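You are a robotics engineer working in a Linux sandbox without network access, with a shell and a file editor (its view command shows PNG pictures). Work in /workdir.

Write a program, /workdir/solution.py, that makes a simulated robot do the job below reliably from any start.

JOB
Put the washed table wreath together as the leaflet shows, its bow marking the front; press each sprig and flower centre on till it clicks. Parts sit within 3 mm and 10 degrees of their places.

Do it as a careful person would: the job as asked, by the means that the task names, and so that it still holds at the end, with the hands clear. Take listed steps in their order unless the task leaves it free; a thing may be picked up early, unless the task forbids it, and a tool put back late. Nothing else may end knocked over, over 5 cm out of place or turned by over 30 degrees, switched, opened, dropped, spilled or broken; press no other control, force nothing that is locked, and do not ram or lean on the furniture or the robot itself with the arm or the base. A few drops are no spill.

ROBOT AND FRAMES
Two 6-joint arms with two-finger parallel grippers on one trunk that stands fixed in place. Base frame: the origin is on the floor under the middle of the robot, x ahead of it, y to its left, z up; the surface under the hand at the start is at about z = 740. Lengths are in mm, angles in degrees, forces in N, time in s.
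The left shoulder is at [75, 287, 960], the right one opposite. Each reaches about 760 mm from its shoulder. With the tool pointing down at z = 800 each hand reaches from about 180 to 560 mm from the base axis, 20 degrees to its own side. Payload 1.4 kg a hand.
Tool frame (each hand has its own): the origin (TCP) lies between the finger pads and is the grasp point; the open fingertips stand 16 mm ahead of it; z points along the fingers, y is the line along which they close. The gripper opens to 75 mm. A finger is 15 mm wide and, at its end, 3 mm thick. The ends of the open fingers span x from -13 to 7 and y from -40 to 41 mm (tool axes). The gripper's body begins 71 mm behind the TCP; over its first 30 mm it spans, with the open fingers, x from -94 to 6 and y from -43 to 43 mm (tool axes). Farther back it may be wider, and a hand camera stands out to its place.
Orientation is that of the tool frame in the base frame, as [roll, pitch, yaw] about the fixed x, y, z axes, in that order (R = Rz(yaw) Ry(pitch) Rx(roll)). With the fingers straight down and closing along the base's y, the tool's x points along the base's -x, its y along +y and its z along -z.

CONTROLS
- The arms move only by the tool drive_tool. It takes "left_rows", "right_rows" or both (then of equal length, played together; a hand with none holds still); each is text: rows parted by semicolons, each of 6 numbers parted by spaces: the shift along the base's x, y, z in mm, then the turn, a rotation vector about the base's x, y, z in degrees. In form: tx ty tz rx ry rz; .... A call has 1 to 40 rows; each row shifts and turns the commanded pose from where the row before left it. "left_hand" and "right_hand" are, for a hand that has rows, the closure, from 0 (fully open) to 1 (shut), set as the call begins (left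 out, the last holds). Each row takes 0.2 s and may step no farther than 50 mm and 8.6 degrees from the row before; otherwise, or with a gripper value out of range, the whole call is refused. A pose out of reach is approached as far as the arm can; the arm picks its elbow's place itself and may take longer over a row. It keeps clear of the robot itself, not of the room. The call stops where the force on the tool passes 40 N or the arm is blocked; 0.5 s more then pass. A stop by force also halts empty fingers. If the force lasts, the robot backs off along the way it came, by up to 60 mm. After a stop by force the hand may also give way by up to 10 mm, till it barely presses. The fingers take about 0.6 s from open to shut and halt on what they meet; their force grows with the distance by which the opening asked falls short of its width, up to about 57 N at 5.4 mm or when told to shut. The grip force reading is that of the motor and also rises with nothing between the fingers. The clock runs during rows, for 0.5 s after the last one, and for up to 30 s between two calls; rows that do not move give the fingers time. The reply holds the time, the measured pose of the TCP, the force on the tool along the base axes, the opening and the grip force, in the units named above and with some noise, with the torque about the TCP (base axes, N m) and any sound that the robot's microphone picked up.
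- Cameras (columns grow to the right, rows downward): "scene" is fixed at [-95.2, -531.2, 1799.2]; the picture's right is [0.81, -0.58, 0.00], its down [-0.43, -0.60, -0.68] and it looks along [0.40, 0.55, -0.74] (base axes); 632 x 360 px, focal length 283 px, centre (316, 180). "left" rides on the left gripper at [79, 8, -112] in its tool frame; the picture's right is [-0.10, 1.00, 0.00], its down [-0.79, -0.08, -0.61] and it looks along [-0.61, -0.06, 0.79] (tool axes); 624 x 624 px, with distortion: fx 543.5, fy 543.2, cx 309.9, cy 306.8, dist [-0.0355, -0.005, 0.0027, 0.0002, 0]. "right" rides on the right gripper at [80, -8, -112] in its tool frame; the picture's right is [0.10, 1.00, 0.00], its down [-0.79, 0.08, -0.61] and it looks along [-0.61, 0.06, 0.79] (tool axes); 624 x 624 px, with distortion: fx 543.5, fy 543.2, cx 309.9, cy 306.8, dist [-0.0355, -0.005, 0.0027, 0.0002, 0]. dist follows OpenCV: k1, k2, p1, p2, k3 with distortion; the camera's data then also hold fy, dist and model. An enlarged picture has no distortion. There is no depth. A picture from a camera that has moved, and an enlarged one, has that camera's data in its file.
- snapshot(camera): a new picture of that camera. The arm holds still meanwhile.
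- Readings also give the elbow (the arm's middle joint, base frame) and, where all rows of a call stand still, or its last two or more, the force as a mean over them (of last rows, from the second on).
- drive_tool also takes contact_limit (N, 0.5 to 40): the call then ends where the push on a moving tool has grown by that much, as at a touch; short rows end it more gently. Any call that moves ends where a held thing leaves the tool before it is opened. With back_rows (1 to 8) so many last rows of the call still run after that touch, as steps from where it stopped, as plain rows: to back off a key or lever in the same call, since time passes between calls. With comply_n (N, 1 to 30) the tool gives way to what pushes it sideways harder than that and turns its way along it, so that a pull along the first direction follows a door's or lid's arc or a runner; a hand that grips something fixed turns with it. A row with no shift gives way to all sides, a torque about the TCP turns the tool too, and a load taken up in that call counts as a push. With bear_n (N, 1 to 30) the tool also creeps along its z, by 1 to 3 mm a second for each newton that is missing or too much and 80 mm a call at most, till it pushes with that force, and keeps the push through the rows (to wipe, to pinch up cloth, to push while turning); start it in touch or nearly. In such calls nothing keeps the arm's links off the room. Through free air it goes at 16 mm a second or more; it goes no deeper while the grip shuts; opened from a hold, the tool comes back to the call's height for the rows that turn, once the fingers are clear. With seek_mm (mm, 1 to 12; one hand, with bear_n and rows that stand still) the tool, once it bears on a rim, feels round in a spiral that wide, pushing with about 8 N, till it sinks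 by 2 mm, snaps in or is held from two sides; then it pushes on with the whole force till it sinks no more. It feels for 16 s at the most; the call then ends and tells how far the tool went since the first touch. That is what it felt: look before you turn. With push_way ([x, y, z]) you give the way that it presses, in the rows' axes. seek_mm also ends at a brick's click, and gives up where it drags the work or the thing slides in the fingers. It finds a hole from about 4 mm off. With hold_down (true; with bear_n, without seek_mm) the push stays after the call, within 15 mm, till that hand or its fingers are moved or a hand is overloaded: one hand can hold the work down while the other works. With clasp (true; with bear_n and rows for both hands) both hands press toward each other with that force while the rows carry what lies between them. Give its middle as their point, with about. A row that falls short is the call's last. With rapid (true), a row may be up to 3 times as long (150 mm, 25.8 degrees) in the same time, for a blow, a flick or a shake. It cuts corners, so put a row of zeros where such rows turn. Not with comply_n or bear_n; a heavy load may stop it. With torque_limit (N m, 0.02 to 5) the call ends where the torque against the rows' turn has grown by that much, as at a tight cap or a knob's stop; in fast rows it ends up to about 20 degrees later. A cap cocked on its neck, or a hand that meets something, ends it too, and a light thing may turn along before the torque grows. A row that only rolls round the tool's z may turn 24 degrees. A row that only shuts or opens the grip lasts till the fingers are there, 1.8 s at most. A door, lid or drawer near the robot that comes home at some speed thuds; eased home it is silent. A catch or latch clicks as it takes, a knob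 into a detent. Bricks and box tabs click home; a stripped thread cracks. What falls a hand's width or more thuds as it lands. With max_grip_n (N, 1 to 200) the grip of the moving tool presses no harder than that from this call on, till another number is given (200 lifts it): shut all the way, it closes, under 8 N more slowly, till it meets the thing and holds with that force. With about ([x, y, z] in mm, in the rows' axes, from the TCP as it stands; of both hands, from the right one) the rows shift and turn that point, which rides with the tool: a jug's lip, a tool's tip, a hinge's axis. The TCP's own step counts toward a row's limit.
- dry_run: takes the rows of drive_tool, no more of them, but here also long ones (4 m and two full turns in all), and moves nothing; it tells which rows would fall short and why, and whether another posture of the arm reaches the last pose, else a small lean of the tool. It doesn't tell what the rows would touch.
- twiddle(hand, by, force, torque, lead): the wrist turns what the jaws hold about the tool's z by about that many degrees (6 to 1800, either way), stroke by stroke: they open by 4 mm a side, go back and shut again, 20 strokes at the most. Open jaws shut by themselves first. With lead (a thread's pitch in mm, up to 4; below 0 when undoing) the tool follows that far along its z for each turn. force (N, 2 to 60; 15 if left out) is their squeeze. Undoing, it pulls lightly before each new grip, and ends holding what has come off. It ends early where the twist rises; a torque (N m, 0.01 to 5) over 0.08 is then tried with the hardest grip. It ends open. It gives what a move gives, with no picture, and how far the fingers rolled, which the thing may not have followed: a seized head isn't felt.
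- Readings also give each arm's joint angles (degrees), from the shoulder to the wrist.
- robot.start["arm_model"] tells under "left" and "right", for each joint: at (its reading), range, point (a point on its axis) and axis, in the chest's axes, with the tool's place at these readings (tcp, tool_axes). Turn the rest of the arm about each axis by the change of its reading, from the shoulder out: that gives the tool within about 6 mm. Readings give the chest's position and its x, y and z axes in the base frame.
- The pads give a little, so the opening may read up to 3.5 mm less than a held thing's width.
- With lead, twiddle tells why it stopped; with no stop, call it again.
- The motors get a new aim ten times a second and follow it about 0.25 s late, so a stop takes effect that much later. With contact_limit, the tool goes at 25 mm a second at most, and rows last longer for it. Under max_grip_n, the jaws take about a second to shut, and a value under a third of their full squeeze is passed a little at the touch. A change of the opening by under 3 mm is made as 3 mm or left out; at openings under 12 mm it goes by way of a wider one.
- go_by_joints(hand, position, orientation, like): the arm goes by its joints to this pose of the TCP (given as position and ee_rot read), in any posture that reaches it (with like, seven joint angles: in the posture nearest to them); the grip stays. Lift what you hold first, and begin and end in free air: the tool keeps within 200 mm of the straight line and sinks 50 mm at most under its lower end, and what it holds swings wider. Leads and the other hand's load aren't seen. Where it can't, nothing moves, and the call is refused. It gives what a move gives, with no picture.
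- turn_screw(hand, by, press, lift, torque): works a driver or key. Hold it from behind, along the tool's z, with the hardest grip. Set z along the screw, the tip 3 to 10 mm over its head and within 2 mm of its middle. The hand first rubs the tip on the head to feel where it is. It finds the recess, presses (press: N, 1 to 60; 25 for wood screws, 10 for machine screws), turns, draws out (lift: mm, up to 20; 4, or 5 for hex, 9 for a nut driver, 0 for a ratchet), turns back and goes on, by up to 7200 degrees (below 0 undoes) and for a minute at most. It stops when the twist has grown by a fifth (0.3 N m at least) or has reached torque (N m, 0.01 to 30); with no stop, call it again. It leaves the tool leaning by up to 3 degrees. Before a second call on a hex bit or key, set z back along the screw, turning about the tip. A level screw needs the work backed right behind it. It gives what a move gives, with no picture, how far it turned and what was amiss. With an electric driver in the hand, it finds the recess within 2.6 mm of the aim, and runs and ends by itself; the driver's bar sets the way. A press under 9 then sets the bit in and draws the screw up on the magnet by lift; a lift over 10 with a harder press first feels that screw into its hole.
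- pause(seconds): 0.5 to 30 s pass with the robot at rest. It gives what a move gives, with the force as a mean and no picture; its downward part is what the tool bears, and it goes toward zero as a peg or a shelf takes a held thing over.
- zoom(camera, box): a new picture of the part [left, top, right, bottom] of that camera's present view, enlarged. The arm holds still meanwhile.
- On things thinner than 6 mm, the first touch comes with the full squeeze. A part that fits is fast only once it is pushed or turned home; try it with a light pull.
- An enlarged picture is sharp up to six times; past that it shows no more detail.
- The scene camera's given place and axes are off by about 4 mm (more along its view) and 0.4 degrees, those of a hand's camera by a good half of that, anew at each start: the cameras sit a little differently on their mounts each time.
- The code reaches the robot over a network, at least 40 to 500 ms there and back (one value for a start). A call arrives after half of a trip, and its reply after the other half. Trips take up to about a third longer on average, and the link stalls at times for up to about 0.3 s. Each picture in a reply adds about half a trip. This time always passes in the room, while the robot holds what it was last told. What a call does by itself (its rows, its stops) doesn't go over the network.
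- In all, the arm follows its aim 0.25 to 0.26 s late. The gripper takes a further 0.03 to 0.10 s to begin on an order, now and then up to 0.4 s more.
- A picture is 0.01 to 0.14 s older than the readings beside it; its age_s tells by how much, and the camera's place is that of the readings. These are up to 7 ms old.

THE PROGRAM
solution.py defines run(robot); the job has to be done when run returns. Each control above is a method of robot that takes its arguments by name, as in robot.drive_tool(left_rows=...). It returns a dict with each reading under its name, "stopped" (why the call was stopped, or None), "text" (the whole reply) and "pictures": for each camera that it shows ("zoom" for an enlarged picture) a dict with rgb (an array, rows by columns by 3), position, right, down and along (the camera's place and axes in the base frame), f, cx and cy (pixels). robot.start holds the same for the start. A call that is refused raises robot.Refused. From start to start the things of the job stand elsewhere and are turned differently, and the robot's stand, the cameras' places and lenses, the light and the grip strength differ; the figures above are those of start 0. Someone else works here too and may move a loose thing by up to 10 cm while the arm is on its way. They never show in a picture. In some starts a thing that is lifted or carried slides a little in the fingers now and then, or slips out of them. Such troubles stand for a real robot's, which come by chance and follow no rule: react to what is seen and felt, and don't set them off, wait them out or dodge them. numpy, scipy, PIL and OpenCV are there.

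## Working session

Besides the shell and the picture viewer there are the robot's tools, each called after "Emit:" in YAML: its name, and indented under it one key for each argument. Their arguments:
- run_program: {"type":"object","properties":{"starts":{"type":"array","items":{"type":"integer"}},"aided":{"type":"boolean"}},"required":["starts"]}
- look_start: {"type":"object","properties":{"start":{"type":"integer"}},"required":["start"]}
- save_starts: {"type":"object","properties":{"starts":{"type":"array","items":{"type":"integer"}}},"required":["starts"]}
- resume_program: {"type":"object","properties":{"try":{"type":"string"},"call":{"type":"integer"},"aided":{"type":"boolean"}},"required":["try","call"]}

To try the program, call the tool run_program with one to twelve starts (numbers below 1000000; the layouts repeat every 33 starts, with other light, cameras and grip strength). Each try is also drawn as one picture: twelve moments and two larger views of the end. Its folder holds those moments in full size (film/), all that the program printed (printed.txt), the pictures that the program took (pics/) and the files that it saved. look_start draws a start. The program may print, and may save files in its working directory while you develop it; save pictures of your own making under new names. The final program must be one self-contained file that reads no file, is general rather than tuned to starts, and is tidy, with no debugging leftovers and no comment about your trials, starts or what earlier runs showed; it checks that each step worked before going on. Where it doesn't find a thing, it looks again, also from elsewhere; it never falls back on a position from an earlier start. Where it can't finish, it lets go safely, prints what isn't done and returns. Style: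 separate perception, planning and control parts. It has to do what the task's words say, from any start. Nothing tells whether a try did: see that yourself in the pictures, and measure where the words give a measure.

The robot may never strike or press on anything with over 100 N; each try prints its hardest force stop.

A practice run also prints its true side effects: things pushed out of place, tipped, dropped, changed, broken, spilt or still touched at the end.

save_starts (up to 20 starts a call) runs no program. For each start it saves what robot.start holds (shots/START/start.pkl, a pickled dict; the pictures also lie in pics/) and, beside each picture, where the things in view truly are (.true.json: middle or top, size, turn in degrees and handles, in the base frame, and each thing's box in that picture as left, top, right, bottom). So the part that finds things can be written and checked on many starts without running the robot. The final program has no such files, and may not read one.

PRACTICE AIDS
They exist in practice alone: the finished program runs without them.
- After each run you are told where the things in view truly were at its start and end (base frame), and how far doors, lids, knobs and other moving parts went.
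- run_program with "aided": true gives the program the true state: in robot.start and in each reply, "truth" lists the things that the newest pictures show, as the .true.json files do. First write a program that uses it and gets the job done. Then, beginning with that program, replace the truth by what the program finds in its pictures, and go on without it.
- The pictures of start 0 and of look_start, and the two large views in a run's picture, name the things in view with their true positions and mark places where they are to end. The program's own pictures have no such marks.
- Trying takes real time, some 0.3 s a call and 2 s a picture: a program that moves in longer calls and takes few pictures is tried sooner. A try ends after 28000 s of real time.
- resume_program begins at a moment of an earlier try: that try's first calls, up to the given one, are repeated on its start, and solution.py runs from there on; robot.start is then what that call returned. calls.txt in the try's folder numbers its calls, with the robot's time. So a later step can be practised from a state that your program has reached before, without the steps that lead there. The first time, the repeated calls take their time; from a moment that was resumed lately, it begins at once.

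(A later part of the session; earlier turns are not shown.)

Emit:
run_program:
  starts: [66,67,68,69,70,71,72,40,74,75,76,77]
  aided: true

```text
start 66: the program ran to its end; ended at 1510 s after 749 calls; force stops 0; side effects: none; picture: runs/020_start66/film.png
truly, at the start (base frame, mm): wreath ring middle [416.0, 20.0, 779.0], turned -139.0 degrees; plastic flower middle [555.0, -240.0, 758.0], turned -85.0 degrees; plastic flower middle [563.0, -330.0, 758.0], turned -85.0 degrees; plastic flower middle [485.0, -337.0, 758.0], turned -85.0 degrees; plastic flower middle [478.0, -247.0, 758.0], turned -85.0 degrees; battery candle middle [362.0, -246.0, 797.0], turned -85.0 degrees; berry sprig middle [653.0, 287.0, 755.0], turned -1.0 degrees; flower centre middle [570.0, -478.0, 748.0], turned -171.0 degrees; leaf sprig middle [553.0, 293.0, 774.0], turned -16.0 degrees; berry sprig middle [435.0, 260.0, 759.0], turned 80.0 degrees; flower centre middle [453.0, -484.0, 748.0], turned -89.0 degrees; leaf sprig middle [484.0, 349.0, 759.0], turned -44.0 degrees; berry sprig middle [421.0, 310.0, 759.0], turned -13.0 degrees; flower centre middle [349.0, -340.0, 752.0], turned -85.0 degrees; leaf sprig middle [262.0, 481.0, 755.0], turned 147.0 degrees; berry sprig middle [340.0, 360.0, 760.0], turned 94.0 degrees
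truly, at the end (base frame, mm): wreath ring middle [416.0, 20.0, 779.0], turned -139.0 degrees; plastic flower middle [503.0, 14.0, 806.0], turned -14.0 degrees; plastic flower middle [421.0, 108.0, 806.0], turned -74.0 degrees; plastic flower middle [328.0, 26.0, 806.0], turned -14.0 degrees; plastic flower middle [409.0, -68.0, 806.0], turned -74.0 degrees; battery candle middle [416.0, 19.0, 803.0], turned -60.0 degrees; berry sprig middle [489.0, -29.0, 797.0], turned -155.0 degrees; leaf sprig middle [337.0, -19.0, 797.0], turned -68.0 degrees; berry sprig middle [366.0, -53.0, 797.0], turned 144.0 degrees; leaf sprig middle [454.0, -59.0, 797.0], turned 101.0 degrees; berry sprig middle [465.0, 93.0, 797.0], turned -22.0 degrees; leaf sprig middle [377.0, 99.0, 797.0], turned 9.0 degrees; berry sprig middle [343.0, 69.0, 797.0], turned 79.0 degrees; flower centre middle [503.0, 14.0, 816.0], turned 23.0 degrees; leaf sprig middle [495.0, 59.0, 797.0], turned -93.0 degrees; white drying tray middle [445.0, 335.0, 748.0], turned -90.0 degrees
cpu 99 wall 1860 views 181 calls 749 [1, 4, 4, 4, 4]

start 67: the program ran to its end; ended at 1479 s after 720 calls; force stops 0; side effects: none; picture: runs/020_start67/film.png
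truly, at the start (base frame, mm): wreath ring middle [411.0, -46.0, 779.0], turned 101.0 degrees; plastic flower middle [553.0, -270.0, 758.0], turned -90.0 degrees; plastic flower middle [553.0, -360.0, 758.0], turned -90.0 degrees; plastic flower middle [475.0, -360.0, 758.0], turned -90.0 degrees; plastic flower middle [475.0, -270.0, 758.0], turned -90.0 degrees; battery candle middle [326.0, -273.0, 797.0], turned -143.0 degrees; berry sprig middle [553.0, 377.0, 774.0], turned -90.0 degrees; leaf sprig middle [680.0, 297.0, 756.0], turned 144.0 degrees; berry sprig middle [474.0, 331.0, 759.0], turned -33.0 degrees; flower centre middle [600.0, -445.0, 748.0], turned 165.0 degrees; leaf sprig middle [443.0, 257.0, 759.0], turned -4.0 degrees; berry sprig middle [526.0, 249.0, 759.0], turned 162.0 degrees; flower centre middle [402.0, -375.0, 752.0], turned 42.0 degrees; leaf sprig middle [337.0, 293.0, 774.0], turned -154.0 degrees; flower centre middle [446.0, -465.0, 748.0], turned -2.0 degrees; tea towel middle [50.0, -625.0, 999.0], its own corners [[265.0, -619.0, 847.0], [-153.0, -613.0, 833.0], [-162.0, -632.0, 852.0], [245.0, -641.0, 835.0]], 6% lying open
truly, at the end (base frame, mm): wreath ring middle [411.0, -46.0, 779.0], turned 101.0 degrees; plastic flower middle [460.0, 26.0, 806.0], turned -110.0 degrees; plastic flower middle [484.0, -96.0, 806.0], turned -19.0 degrees; plastic flower middle [361.0, -119.0, 806.0], turned -93.0 degrees; plastic flower middle [338.0, 2.0, 806.0], turned -49.0 degrees; battery candle middle [411.0, -46.0, 803.0], turned -147.0 degrees; berry sprig middle [332.0, -85.0, 797.0], turned -155.0 degrees; flower centre middle [484.0, -95.0, 816.0], turned 91.0 degrees; leaf sprig middle [323.0, -40.0, 797.0], turned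 153.0 degrees; berry sprig middle [372.0, 33.0, 797.0], turned 99.0 degrees; flower centre middle [460.0, 27.0, 816.0], turned -140.0 degrees; leaf sprig middle [498.0, -52.0, 797.0], turned 159.0 degrees; berry sprig middle [490.0, -8.0, 797.0], turned -38.0 degrees; flower centre middle [362.0, -119.0, 816.0], turned 89.0 degrees; leaf sprig middle [417.0, 41.0, 797.0], turned -174.0 degrees; berry sprig middle [449.0, -125.0, 797.0], turned 144.0 degrees
cpu 97 wall 1822 views 168 calls 720 [1, 4, 4, 4, 4]

start 68: the program ran to its end; ended at 2057 s after 840 calls; force stops 0; side effects: none; picture: runs/020_start68/film.png
truly, at the start (base frame, mm): wreath ring middle [512.0, 44.0, 779.0], turned 162.0 degrees; plastic flower middle [603.0, -220.0, 758.0], turned -90.0 degrees; plastic flower middle [603.0, -310.0, 758.0], turned -90.0 degrees; plastic flower middle [525.0, -310.0, 758.0], turned -90.0 degrees; plastic flower middle [525.0, -220.0, 758.0], turned -90.0 degrees; battery candle middle [408.0, -188.0, 797.0], turned -28.0 degrees; berry sprig middle [709.0, 360.0, 756.0], turned -155.0 degrees; flower centre middle [415.0, -436.0, 748.0], turned -169.0 degrees; leaf sprig middle [593.0, 387.0, 759.0], turned 165.0 degrees; berry sprig middle [559.0, 306.0, 759.0], turned 99.0 degrees; flower centre middle [429.0, -259.0, 752.0], turned 94.0 degrees; leaf sprig middle [539.0, 393.0, 759.0], turned -34.0 degrees; berry sprig middle [488.0, 310.0, 759.0], turned 141.0 degrees; flower centre middle [655.0, -274.0, 748.0], turned -69.0 degrees; leaf sprig middle [353.0, 512.0, 756.0], turned 138.0 degrees; berry sprig middle [398.0, 356.0, 759.0], turned 113.0 degrees
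truly, at the end (base frame, mm): wreath ring middle [512.0, 44.0, 779.0], turned 162.0 degrees; plastic flower middle [472.0, 123.0, 806.0], turned -65.0 degrees; plastic flower middle [591.0, 84.0, 806.0], turned -66.0 degrees; plastic flower middle [552.0, -34.0, 806.0], turned -63.0 degrees; plastic flower middle [434.0, 4.0, 806.0], turned -4.0 degrees; battery candle middle [513.0, 44.0, 803.0], turned 5.0 degrees; berry sprig middle [517.0, 132.0, 797.0], turned 59.0 degrees; leaf sprig middle [464.0, -29.0, 797.0], turned 100.0 degrees; berry sprig middle [600.0, 39.0, 797.0], turned -35.0 degrees; flower centre middle [472.0, 123.0, 816.0], turned 121.0 degrees; leaf sprig middle [560.0, 118.0, 797.0], turned 146.0 degrees; berry sprig middle [507.0, -44.0, 797.0], turned 103.0 degrees; flower centre middle [591.0, 84.0, 816.0], turned -26.0 degrees; leaf sprig middle [586.0, -4.0, 797.0], turned 164.0 degrees; berry sprig middle [424.0, 49.0, 797.0], turned 117.0 degrees; flower centre middle [552.0, -34.0, 816.0], turned -91.0 degrees
cpu 104 wall 2245 views 208 calls 840 [1, 4, 4, 4, 4]

start 69: the program ran to its end; ended at 712 s after 319 calls; force stops 0; side effects: none; picture: runs/020_start69/film.png
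truly, at the start (base frame, mm): wreath ring middle [472.0, 174.0, 779.0], turned -108.0 degrees; plastic flower middle [607.0, -108.0, 758.0], turned -88.0 degrees; plastic flower middle [611.0, -198.0, 758.0], turned -88.0 degrees; plastic flower middle [533.0, -201.0, 758.0], turned -88.0 degrees; plastic flower middle [529.0, -111.0, 758.0], turned -88.0 degrees; battery candle middle [400.0, -88.0, 797.0], turned -56.0 degrees; berry sprig middle [705.0, 455.0, 756.0], turned -172.0 degrees; flower centre middle [633.0, -296.0, 748.0], turned 120.0 degrees; leaf sprig middle [621.0, 432.0, 759.0], turned 163.0 degrees; berry sprig middle [520.0, 427.0, 759.0], turned 63.0 degrees; flower centre middle [495.0, -296.0, 748.0], turned -119.0 degrees; leaf sprig middle [570.0, 516.0, 759.0], turned 15.0 degrees; berry sprig middle [459.0, 443.0, 774.0], turned 132.0 degrees; leaf sprig middle [369.0, 580.0, 774.0], turned -91.0 degrees; berry sprig middle [387.0, 527.0, 774.0], turned -117.0 degrees; flower centre middle [443.0, -234.0, 752.0], turned 6.0 degrees
truly, at the end (base frame, mm): wreath ring middle [472.0, 174.0, 779.0], turned -108.0 degrees; plastic flower middle [607.0, -108.0, 758.0], turned -88.0 degrees; plastic flower middle [610.0, -198.0, 758.0], turned -88.0 degrees; plastic flower middle [533.0, -201.0, 758.0], turned -88.0 degrees; plastic flower middle [529.0, -111.0, 758.0], turned -88.0 degrees; battery candle middle [471.0, 173.0, 803.0], turned -31.0 degrees; berry sprig middle [712.0, 547.0, 755.0], turned -42.0 degrees; flower centre middle [633.0, -296.0, 748.0], turned 120.0 degrees; leaf sprig middle [360.0, 5.0, 755.0], turned 90.0 degrees; berry sprig middle [560.0, 170.0, 797.0], turned -96.0 degrees; flower centre middle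 [495.0, -296.0, 748.0], turned -119.0 degrees; leaf sprig middle [359.0, 49.0, 755.0], turned -91.0 degrees; berry sprig middle [476.0, 262.0, 797.0], turned 115.0 degrees; flower centre middle [581.0, -297.0, 748.0], turned 35.0 degrees; leaf sprig middle [369.0, 579.0, 774.0], turned -91.0 degrees; berry sprig middle [384.0, 178.0, 797.0], turned -164.0 degrees
Not done: 1 x berry sprig not fitted.
Not done: 4 x leaf sprig not fitted.
Not done: 2 x purple flower not fitted.
Not done: 2 x pink flower not fitted.
Not done: 4 x flower centre not fitted.
EXC                                                                   ^^^^^^^^^^^^^^^^^^^^^^^^^^^^^^
SystemError: dev guard

cpu 67 wall 840 views 88 calls 319 [1, 3, 0, 0, 0]

start 70: the program ran to its end; ended at 1478 s after 708 calls; force stops 0; side effects: none; picture: runs/020_start70/film.png
truly, at the start (base frame, mm): wreath ring middle [434.0, -33.0, 779.0], turned -99.0 degrees; plastic flower middle [553.0, -320.0, 758.0], turned -90.0 degrees; plastic flower middle [553.0, -410.0, 758.0], turned -90.0 degrees; plastic flower middle [475.0, -410.0, 758.0], turned -90.0 degrees; plastic flower middle [475.0, -320.0, 758.0], turned -90.0 degrees; battery candle middle [329.0, -323.0, 797.0], turned 126.0 degrees; berry sprig middle [553.0, 327.0, 774.0], turned -90.0 degrees; flower centre middle [413.0, -326.0, 752.0], turned -161.0 degrees; leaf sprig middle [574.0, 254.0, 760.0], turned 165.0 degrees; berry sprig middle [517.0, 250.0, 759.0], turned 172.0 degrees; flower centre middle [438.0, -502.0, 748.0], turned -166.0 degrees; leaf sprig middle [481.0, 327.0, 774.0], turned 95.0 degrees; berry sprig middle [425.0, 282.0, 759.0], turned 87.0 degrees; flower centre middle [416.0,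 -415.0, 752.0], turned -111.0 degrees; leaf sprig middle [337.0, 243.0, 774.0], turned -154.0 degrees; berry sprig middle [383.0, 334.0, 759.0], turned -2.0 degrees
truly, at the end (base frame, mm): wreath ring middle [434.0, -33.0, 779.0], turned -99.0 degrees; plastic flower middle [506.0, 18.0, 806.0], turned 6.0 degrees; plastic flower middle [382.0, 38.0, 806.0], turned -38.0 degrees; plastic flower middle [363.0, -85.0, 806.0], turned 38.0 degrees; plastic flower middle [486.0, -105.0, 806.0], turned -55.0 degrees; battery candle middle [435.0, -32.0, 803.0], turned 162.0 degrees; berry sprig middle [425.0, 55.0, 797.0], turned -116.0 degrees; flower centre middle [486.0, -104.0, 816.0], turned -141.0 degrees; leaf sprig middle [354.0, 3.0, 797.0], turned 113.0 degrees; berry sprig middle [443.0, -120.0, 797.0], turned 6.0 degrees; flower centre middle [383.0, 38.0, 816.0], turned -87.0 degrees; leaf sprig middle [398.0, -113.0, 797.0], turned 42.0 degrees; berry sprig middle [347.0, -42.0, 797.0], turned 98.0 degrees; flower centre middle [363.0, -84.0, 816.0], turned -60.0 degrees; leaf sprig middle [470.0, 47.0, 797.0], turned -163.0 degrees; berry sprig middle [522.0, -24.0, 797.0], turned -174.0 degrees
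cpu 90 wall 1759 views 161 calls 708 [1, 4, 4, 4, 4]

start 71: the program ran to its end; ended at 1874 s after 784 calls; force stops 0; side effects: none; picture: runs/020_start71/film.png
truly, at the start (base frame, mm): wreath ring middle [494.0, 82.0, 779.0], turned 91.0 degrees; plastic flower middle [592.0, -205.0, 758.0], turned -92.0 degrees; plastic flower middle [590.0, -295.0, 758.0], turned -92.0 degrees; plastic flower middle [512.0, -293.0, 758.0], turned -92.0 degrees; plastic flower middle [514.0, -203.0, 758.0], turned -92.0 degrees; battery candle middle [368.0, -233.0, 797.0], turned -74.0 degrees; flower centre middle [406.0, -366.0, 748.0], turned -31.0 degrees; leaf sprig middle [662.0, 356.0, 755.0], turned 7.0 degrees; berry sprig middle [560.0, 326.0, 759.0], turned -87.0 degrees; berry sprig middle [465.0, 321.0, 759.0], turned -78.0 degrees; flower centre middle [659.0, -343.0, 748.0], turned 170.0 degrees; berry sprig middle [389.0, 447.0, 760.0], turned -65.0 degrees; flower centre middle [451.0, -282.0, 752.0], turned -33.0 degrees; tea towel middle [100.0, -575.0, 999.0], its own corners [[315.0, -569.0, 847.0], [-103.0, -563.0, 833.0], [-112.0, -582.0, 852.0], [295.0, -591.0, 835.0]], 6% lying open; white drying tray middle [483.0, -247.0, 750.0], turned -92.0 degrees; white drying tray middle [491.0, 386.0, 748.0], turned -89.0 degrees
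truly, at the end (base frame, mm): wreath ring middle [494.0, 82.0, 779.0], turned 91.0 degrees; plastic flower middle [556.0, 145.0, 806.0], turned -62.0 degrees; plastic flower middle [431.0, 144.0, 806.0], turned -45.0 degrees; plastic flower middle [432.0, 19.0, 806.0], turned -122.0 degrees; plastic flower middle [557.0, 20.0, 806.0], turned -82.0 degrees; battery candle middle [493.0, 82.0, 803.0], turned -43.0 degrees; berry sprig middle [470.0, 167.0, 797.0], turned -119.0 degrees; flower centre middle [555.0, 145.0, 816.0], turned 120.0 degrees; leaf sprig middle [579.0, 60.0, 797.0], turned -31.0 degrees; berry sprig middle [518.0, -3.0, 797.0], turned -103.0 degrees; flower centre middle [557.0, 21.0, 816.0], turned 22.0 degrees; leaf sprig middle [516.0, 167.0, 797.0], turned 66.0 degrees; berry sprig middle [579.0, 106.0, 797.0], turned 18.0 degrees; flower centre middle [431.0, 144.0, 816.0], turned -143.0 degrees; leaf sprig middle [409.0, 104.0, 797.0], turned -164.0 degrees; berry sprig middle [409.0, 58.0, 797.0], turned 38.0 degrees
cpu 108 wall 2099 views 176 calls 784 [1, 4, 4, 4, 4]

start 72: the program ran to its end; ended at 1748 s after 807 calls; force stops 0; side effects: none; picture: runs/020_start72/film.png
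truly, at the start (base frame, mm): wreath ring middle [425.0, 88.0, 779.0], turned -11.0 degrees; plastic flower middle [474.0, -208.0, 758.0], turned -89.0 degrees; plastic flower middle [476.0, -298.0, 758.0], turned -89.0 degrees; plastic flower middle [398.0, -300.0, 758.0], turned -89.0 degrees; plastic flower middle [396.0, -210.0, 758.0], turned -89.0 degrees; battery candle middle [281.0, -202.0, 797.0], turned -89.0 degrees; berry sprig middle [498.0, 450.0, 760.0], turned 9.0 degrees; leaf sprig middle [607.0, 362.0, 756.0], turned 126.0 degrees; berry sprig middle [444.0, 313.0, 760.0], turned 45.0 degrees; leaf sprig middle [425.0, 391.0, 760.0], turned 157.0 degrees; berry sprig middle [377.0, 305.0, 760.0], turned -12.0 degrees; leaf sprig middle [287.0, 343.0, 774.0], turned -154.0 degrees; berry sprig middle [267.0, 471.0, 760.0], turned -92.0 degrees; flower centre middle [348.0, -233.0, 752.0], turned 157.0 degrees; leaf sprig middle [359.0, 427.0, 774.0], turned -43.0 degrees; white drying tray middle [395.0, 385.0, 748.0], turned -90.0 degrees
truly, at the end (base frame, mm): wreath ring middle [425.0, 88.0, 779.0], turned -11.0 degrees; plastic flower middle [375.0, 160.0, 806.0], turned -55.0 degrees; plastic flower middle [498.0, 138.0, 806.0], turned -54.0 degrees; plastic flower middle [474.0, 16.0, 806.0], turned -54.0 degrees; plastic flower middle [352.0, 39.0, 806.0], turned 6.0 degrees; battery candle middle [425.0, 89.0, 803.0], turned -55.0 degrees; berry sprig middle [431.0, 0.0, 797.0], turned 35.0 degrees; leaf sprig middle [463.0, 167.0, 797.0], turned -10.0 degrees; berry sprig middle [418.0, 176.0, 797.0], turned 136.0 degrees; flower centre middle [498.0, 137.0, 816.0], turned 128.0 degrees; leaf sprig middle [504.0, 50.0, 797.0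], turned 156.0 degrees; berry sprig middle [337.0, 82.0, 797.0], turned -178.0 degrees; flower centre middle [474.0, 15.0, 816.0], turned -15.0 degrees; leaf sprig middle [346.0, 126.0, 797.0], turned 91.0 degrees; berry sprig middle [513.0, 94.0, 797.0], turned -68.0 degrees; leaf sprig middle [387.0, 9.0, 797.0], turned -115.0 degrees
cpu 109 wall 2061 views 179 calls 807 [1, 4, 4, 4, 4]

start 40: the program ran to its end; ended at 1565 s after 746 calls; force stops 0; side effects: none; picture: runs/020_start40/film.png
truly, at the start (base frame, mm): wreath ring middle [380.0, -10.0, 779.0], turned 110.0 degrees; plastic flower middle [492.0, -345.0, 758.0], turned -87.0 degrees; plastic flower middle [414.0, -350.0, 758.0], turned -87.0 degrees; plastic flower middle [409.0, -260.0, 758.0], turned -87.0 degrees; battery candle middle [302.0, -253.0, 797.0], turned 86.0 degrees; berry sprig middle [497.0, 368.0, 774.0], turned -92.0 degrees; flower centre middle [322.0, -401.0, 752.0], turned -33.0 degrees; leaf sprig middle [570.0, 296.0, 756.0], turned 103.0 degrees; berry sprig middle [477.0, 291.0, 760.0], turned -10.0 degrees; leaf sprig middle [407.0, 332.0, 759.0], turned -89.0 degrees; berry sprig middle [366.0, 257.0, 759.0], turned 143.0 degrees; flower centre middle [286.0, -460.0, 748.0], turned 127.0 degrees; leaf sprig middle [278.0, 293.0, 774.0], turned -156.0 degrees; berry sprig middle [286.0, 348.0, 759.0], turned -43.0 degrees; leaf sprig middle [353.0, 374.0, 774.0], turned -45.0 degrees; white drying tray middle [382.0, -306.0, 750.0], turned -87.0 degrees
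truly, at the end (base frame, mm): wreath ring middle [380.0, -11.0, 779.0], turned 110.0 degrees; plastic flower middle [418.0, 68.0, 806.0], turned -122.0 degrees; plastic flower middle [301.0, 27.0, 806.0], turned -37.0 degrees; plastic flower middle [342.0, -90.0, 806.0], turned -96.0 degrees; plastic flower middle [460.0, -49.0, 806.0], turned -39.0 degrees; battery candle middle [380.0, -11.0, 803.0], turned 121.0 degrees; berry sprig middle [331.0, 62.0, 797.0], turned -147.0 degrees; flower centre middle [418.0, 69.0, 816.0], turned 106.0 degrees; leaf sprig middle [468.0, -4.0, 797.0], turned 20.0 degrees; berry sprig middle [430.0, -83.0, 797.0], turned 99.0 degrees; flower centre middle [301.0, 27.0, 816.0], turned 12.0 degrees; leaf sprig middle [374.0, 77.0, 797.0], turned 154.0 degrees; berry sprig middle [308.0, -60.0, 797.0], turned 135.0 degrees; flower centre middle [343.0, -90.0, 816.0], turned -168.0 degrees; leaf sprig middle [387.0, -98.0, 797.0], turned 165.0 degrees; berry sprig middle [453.0, 39.0, 797.0], turned -40.0 degrees
cpu 100 wall 1933 views 175 calls 746 [1, 4, 4, 4, 4]

start 74: the program ran to its end; ended at 1639 s after 765 calls; force stops 0; side effects: none; picture: runs/020_start74/film.png
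truly, at the start (base frame, mm): wreath ring middle [477.0, 59.0, 779.0], turned -20.0 degrees; plastic flower middle [653.0, -220.0, 758.0], turned -90.0 degrees; plastic flower middle [653.0, -310.0, 758.0], turned -90.0 degrees; plastic flower middle [575.0, -310.0, 758.0], turned -90.0 degrees; plastic flower middle [575.0, -220.0, 758.0], turned -90.0 degrees; battery candle middle [460.0, -209.0, 797.0], turned -90.0 degrees; berry sprig middle [654.0, 449.0, 759.0], turned 99.0 degrees; flower centre middle [494.0, -338.0, 752.0], turned 174.0 degrees; leaf sprig middle [716.0, 344.0, 757.0], turned -75.0 degrees; berry sprig middle [629.0, 304.0, 759.0], turned 29.0 degrees; flower centre middle [515.0, -390.0, 748.0], turned -33.0 degrees; leaf sprig middle [523.0, 310.0, 759.0], turned 63.0 degrees; berry sprig middle [527.0, 377.0, 759.0], turned 98.0 degrees; leaf sprig middle [437.0, 343.0, 774.0], turned -154.0 degrees; berry sprig middle [437.0, 427.0, 774.0], turned -117.0 degrees; flower centre middle [709.0, -247.0, 748.0], turned 110.0 degrees
truly, at the end (base frame, mm): wreath ring middle [477.0, 59.0, 779.0], turned -20.0 degrees; plastic flower middle [440.0, 139.0, 806.0], turned -53.0 degrees; plastic flower middle [557.0, 96.0, 806.0], turned -67.0 degrees; plastic flower middle [514.0, -21.0, 806.0], turned -66.0 degrees; plastic flower middle [398.0, 22.0, 806.0], turned -23.0 degrees; battery candle middle [478.0, 60.0, 803.0], turned -65.0 degrees; berry sprig middle [565.0, 51.0, 797.0], turned -35.0 degrees; flower centre middle [514.0, -21.0, 816.0], turned -162.0 degrees; leaf sprig middle [549.0, 8.0, 797.0], turned -140.0 degrees; flower centre middle [441.0, 139.0, 816.0], turned 95.0 degrees; leaf sprig middle [406.0, 110.0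, 797.0], turned 145.0 degrees; berry sprig middle [469.0, -29.0, 797.0], turned 145.0 degrees; flower centre middle [397.0, 22.0, 816.0], turned 0.0 degrees; leaf sprig middle [426.0, -13.0, 797.0], turned 171.0 degrees; berry sprig middle [486.0, 147.0, 797.0], turned -152.0 degrees; flower centre middle [557.0, 96.0, 816.0], turned 149.0 degrees
cpu 93 wall 1934 views 170 calls 765 [1, 4, 4, 4, 4]

start 75: the program ran to its end; ended at 1587 s after 714 calls; force stops 0; side effects: none; picture: runs/020_start75/film.png
truly, at the start (base frame, mm): wreath ring middle [394.0, -49.0, 779.0], turned 31.0 degrees; plastic flower middle [552.0, -314.0, 758.0], turned -91.0 degrees; plastic flower middle [551.0, -404.0, 758.0], turned -91.0 degrees; plastic flower middle [473.0, -403.0, 758.0], turned -91.0 degrees; plastic flower middle [474.0, -313.0, 758.0], turned -91.0 degrees; battery candle middle [332.0, -320.0, 797.0], turned -13.0 degrees; berry sprig middle [657.0, 307.0, 756.0], turned 171.0 degrees; flower centre middle [423.0, -352.0, 752.0], turned -81.0 degrees; leaf sprig middle [563.0, 254.0, 760.0], turned 154.0 degrees; berry sprig middle [475.0, 205.0, 760.0], turned -164.0 degrees; flower centre middle [517.0, -502.0, 748.0], turned 62.0 degrees; leaf sprig middle [477.0, 325.0, 774.0], turned 92.0 degrees; berry sprig middle [511.0, 266.0, 760.0], turned -129.0 degrees; flower centre middle [614.0, -432.0, 748.0], turned -115.0 degrees; leaf sprig middle [329.0, 248.0, 774.0], turned -157.0 degrees; berry sprig middle [416.0, 345.0, 760.0], turned -38.0 degrees
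truly, at the end (base frame, mm): wreath ring middle [394.0, -49.0, 779.0], turned 31.0 degrees; plastic flower middle [479.0, -71.0, 806.0], turned -16.0 degrees; plastic flower middle [416.0, 36.0, 806.0], turned -89.0 degrees; plastic flower middle [309.0, -27.0, 806.0], turned -15.0 degrees; plastic flower middle [372.0, -134.0, 806.0], turned -94.0 degrees; battery candle middle [394.0, -49.0, 803.0], turned -12.0 degrees; berry sprig middle [333.0, -111.0, 797.0], turned 28.0 degrees; flower centre middle [372.0, -134.0, 816.0], turned -35.0 degrees; leaf sprig middle [479.0, -25.0, 797.0], turned -28.0 degrees; berry sprig middle [331.0, 13.0, 797.0], turned -29.0 degrees; flower centre middle [479.0, -70.0, 816.0], turned 122.0 degrees; leaf sprig middle [309.0, -72.0, 797.0], turned 32.0 degrees; berry sprig middle [457.0, -110.0, 797.0], turned -179.0 degrees; flower centre middle [416.0, 37.0, 816.0], turned -54.0 degrees; leaf sprig middle [370.0, 36.0, 797.0], turned -178.0 degrees; berry sprig middle [456.0, 14.0, 797.0], turned -26.0 degrees
cpu 96 wall 1871 views 168 calls 714 [1, 4, 4, 4, 4]

start 76: the program ran to its end; ended at 1865 s after 840 calls; force stops 0; side effects: none; picture: runs/020_start76/film.png
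truly, at the start (base frame, mm): wreath ring middle [509.0, 116.0, 779.0], turned -70.0 degrees; plastic flower middle [617.0, -151.0, 758.0], turned -92.0 degrees; plastic flower middle [615.0, -241.0, 758.0], turned -92.0 degrees; plastic flower middle [537.0, -238.0, 758.0], turned -92.0 degrees; plastic flower middle [539.0, -148.0, 758.0], turned -92.0 degrees; battery candle middle [451.0, -150.0, 797.0], turned 49.0 degrees; berry sprig middle [708.0, 427.0, 756.0], turned -116.0 degrees; flower centre middle [471.0, -411.0, 748.0], turned -95.0 degrees; leaf sprig middle [603.0, 393.0, 774.0], turned -16.0 degrees; berry sprig middle [520.0, 351.0, 759.0], turned 165.0 degrees; flower centre middle [615.0, -329.0, 748.0], turned -170.0 degrees; leaf sprig middle [573.0, 471.0, 759.0], turned 82.0 degrees; berry sprig middle [452.0, 360.0, 759.0], turned 174.0 degrees; flower centre middle [503.0, -339.0, 748.0], turned -17.0 degrees; leaf sprig middle [366.0, 401.0, 759.0], turned 9.0 degrees; berry sprig middle [386.0, 455.0, 759.0], turned 85.0 degrees
truly, at the end (base frame, mm): wreath ring middle [509.0, 116.0, 779.0], turned -70.0 degrees; plastic flower middle [471.0, 36.0, 806.0], turned -117.0 degrees; plastic flower middle [588.0, 78.0, 806.0], turned -80.0 degrees; plastic flower middle [546.0, 196.0, 806.0], turned -26.0 degrees; plastic flower middle [429.0, 153.0, 806.0], turned -60.0 degrees; battery candle middle [508.0, 116.0, 803.0], turned 69.0 degrees; berry sprig middle [436.0, 66.0, 797.0], turned 150.0 degrees; flower centre middle [546.0, 196.0, 816.0], turned -106.0 degrees; leaf sprig middle [502.0, 204.0, 797.0], turned -41.0 degrees; berry sprig middle [459.0, 189.0, 797.0], turned 141.0 degrees; flower centre middle [429.0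, 154.0, 816.0], turned -115.0 degrees; leaf sprig middle [596.0, 123.0, 797.0], turned -174.0 degrees; berry sprig middle [559.0, 44.0, 797.0], turned 124.0 degrees; flower centre middle [588.0, 79.0, 816.0], turned 19.0 degrees; leaf sprig middle [421.0, 109.0, 797.0], turned 20.0 degrees; berry sprig middle [581.0, 166.0, 797.0], turned -9.0 degrees
cpu 103 wall 2128 views 192 calls 840 [1, 4, 4, 4, 4]

start 77: the program ran to its end; ended at 2069 s after 786 calls; force stops 0; side effects: none; picture: runs/020_start77/film.png
truly, at the start (base frame, mm): wreath ring middle [402.0, 128.0, 779.0], turned 30.0 degrees; plastic flower middle [513.0, -154.0, 758.0], turned -87.0 degrees; plastic flower middle [518.0, -244.0, 758.0], turned -87.0 degrees; plastic flower middle [440.0, -249.0, 758.0], turned -87.0 degrees; plastic flower middle [435.0, -159.0, 758.0], turned -87.0 degrees; battery candle middle [273.0, -358.0, 793.0], turned -17.0 degrees; berry sprig middle [515.0, 407.0, 760.0], turned 34.0 degrees; flower centre middle [375.0, -190.0, 752.0], turned 131.0 degrees; berry sprig middle [466.0, 386.0, 760.0], turned 8.0 degrees; flower centre middle [466.0, -339.0, 748.0], turned -38.0 degrees; leaf sprig middle [450.0, 462.0, 760.0], turned -74.0 degrees; berry sprig middle [364.0, 367.0, 759.0], turned 53.0 degrees; flower centre middle [513.0, -348.0, 748.0], turned -108.0 degrees; leaf sprig middle [265.0, 399.0, 760.0], turned -12.0 degrees; flower centre middle [386.0, -242.0, 752.0], turned -156.0 degrees; leaf sprig middle [359.0, 477.0, 774.0], turned -43.0 degrees
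truly, at the end (base frame, mm): wreath ring middle [402.0, 128.0, 779.0], turned 30.0 degrees; plastic flower middle [316.0, 151.0, 806.0], turned -42.0 degrees; plastic flower middle [424.0, 214.0, 806.0], turned 35.0 degrees; plastic flower middle [486.0, 106.0, 806.0], turned -57.0 degrees; plastic flower middle [379.0, 43.0, 806.0], turned -103.0 degrees; battery candle middle [402.0, 127.0, 803.0], turned 118.0 degrees; berry sprig middle [464.0, 66.0, 797.0], turned 112.0 degrees; flower centre middle [424.0, 214.0, 816.0], turned 177.0 degrees; leaf sprig middle [425.0, 44.0, 797.0], turned 129.0 degrees; berry sprig middle [339.0, 191.0, 797.0], turned 167.0 degrees; leaf sprig middle [317.0, 106.0, 797.0], turned 2.0 degrees; berry sprig middle [340.0, 66.0, 797.0], turned 61.0 degrees; flower centre middle [487.0, 106.0, 816.0], turned -62.0 degrees; leaf sprig middle [487.0, 151.0, 797.0], turned 47.0 degrees; berry sprig middle [464.0, 191.0, 797.0], turned -44.0 degrees; leaf sprig middle [379.0, 213.0, 797.0], turned -93.0 degrees
cpu 114 wall 2246 views 172 calls 786 [1, 4, 4, 4, 4]
```

```bash
cd /workdir && ls runs | tail -15 && python3 /tmp/sumr.py 020_start69 | cut -c1-220 | head -120
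```

```text
019_start41
019_start42
019_start43
020_start40
020_start66
020_start67
020_start68
020_start69
020_start70
020_start71
020_start72
020_start74
020_start75
020_start76
020_start77
== 020_start69
95 t227 berry [397.9 522.9 775.3] up l h49p15a8 c0 o47 [] l c3 
    press 134 True True l p10 c10 [15.2]f2 [4.4]f-0 [3.0]f2 [2.8]f5 [1.1]f19* [2.4]f-2
134 t308 berry [469. 439. 774.8] up l h49p15a8 c0 o47 [] l c3 
    press 168 True True l p10 c11 [16.3]f2 [6.2]f1 [3.5]f2 [3.1]f4 [0.9]f18* [2.2]f-1
168 t370 berry [529. 423.4 760.] ly l h49p-45a8 c1 o47 [] l c6 
    aim 182 True (1, 2) (1, 0.45) dseat [1.9 -1.6]
    ! call 203 ['press_home', 'bear_down'] {'stopped in row 2 (left hand)': 'the arm was blocked (hand on something outside); the commanded pose is now the measured one'}
    press 206 False True l p26 c16 [3.1]f4 [0.2]f14 [-0.7]f22 [-7.3]f24 [3.0]f4! [4.3]f2
    ! call 216 ['press_home', 'bear_down'] {'stopped in row 3 (left hand)': 'the arm was blocked (hand on something outside); the commanded pose is now the measured one'}
    press 219 False True l p35 c17 [8.5]f-0 [3.4]f-0 [2.5]f3 [-1.0]f16 [3.3]f1! [0.4]f-1
    press 230 True True l p-10 c26 [25.8]f-2 [9.4]f1 [6.8]f1 [6.2]f5 [2.7]f19* [6.0]f-1
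230 t485 berry [716.5 450.5 756.4] ly l h49p-45a8 c4 o47 ['h22p-120a8', 'h49p15a8'] l c3 
    pick 244 False w 74.8 False
244 t523 berry [722.5 451.8 756.5] ly l h36p-37a8L15 c6 o53 [] l c4 STAGE
    XX 250 close_look Moved a berry part is no longer where it was seen
   survey 284 {'berry': 1, 'leaf': 4, 'purple': 2, 'pink': 2, 'centre': 4} trays 2 room 189
284 t607 leaf [631. 428. 760.2] ly l h49p120a8 c8 o41 [] l c2 STAGE
    set_down 300 [337.3 -1.5 755.5] [1. 0. 0.]
300 t658 leaf [579.3 511.6 760.4] ly l h22p90a8 c1 o47 [] l c1 STAGE
    set_down 316 [337.3 48.5 755.5] [1. 0. 0.]
    XX 316 plan_errand NoWay no way found to bring a berry part to its place
    XX 317 plan_errand NoWay no way found to bring a berry part to its place
    XX 317 plan_errand NoWay no way found to bring a berry part to its place
    XX 317 plan_errand NoWay no way found to bring a berry part to its place
    XX 317 plan_errand NoWay no way found to bring a berry part to its place
    XX 317 plan_errand NoWay no way found to bring a berry part to its place
    XX 317 plan_errand NoWay no way found to bring a berry part to its place
    XX 317 plan_errand NoWay no way found to bring a berry part to its place
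    XX 317 plan_errand NoWay no way found to bring a berry part to its place
    XX 317 plan_errand NoWay no way found to bring a berry part to its place
    XX 317 plan_errand NoWay no way found to bring a berry part to its place
    XX 317 plan_errand NoWay no way found to bring a berry part to its place
```

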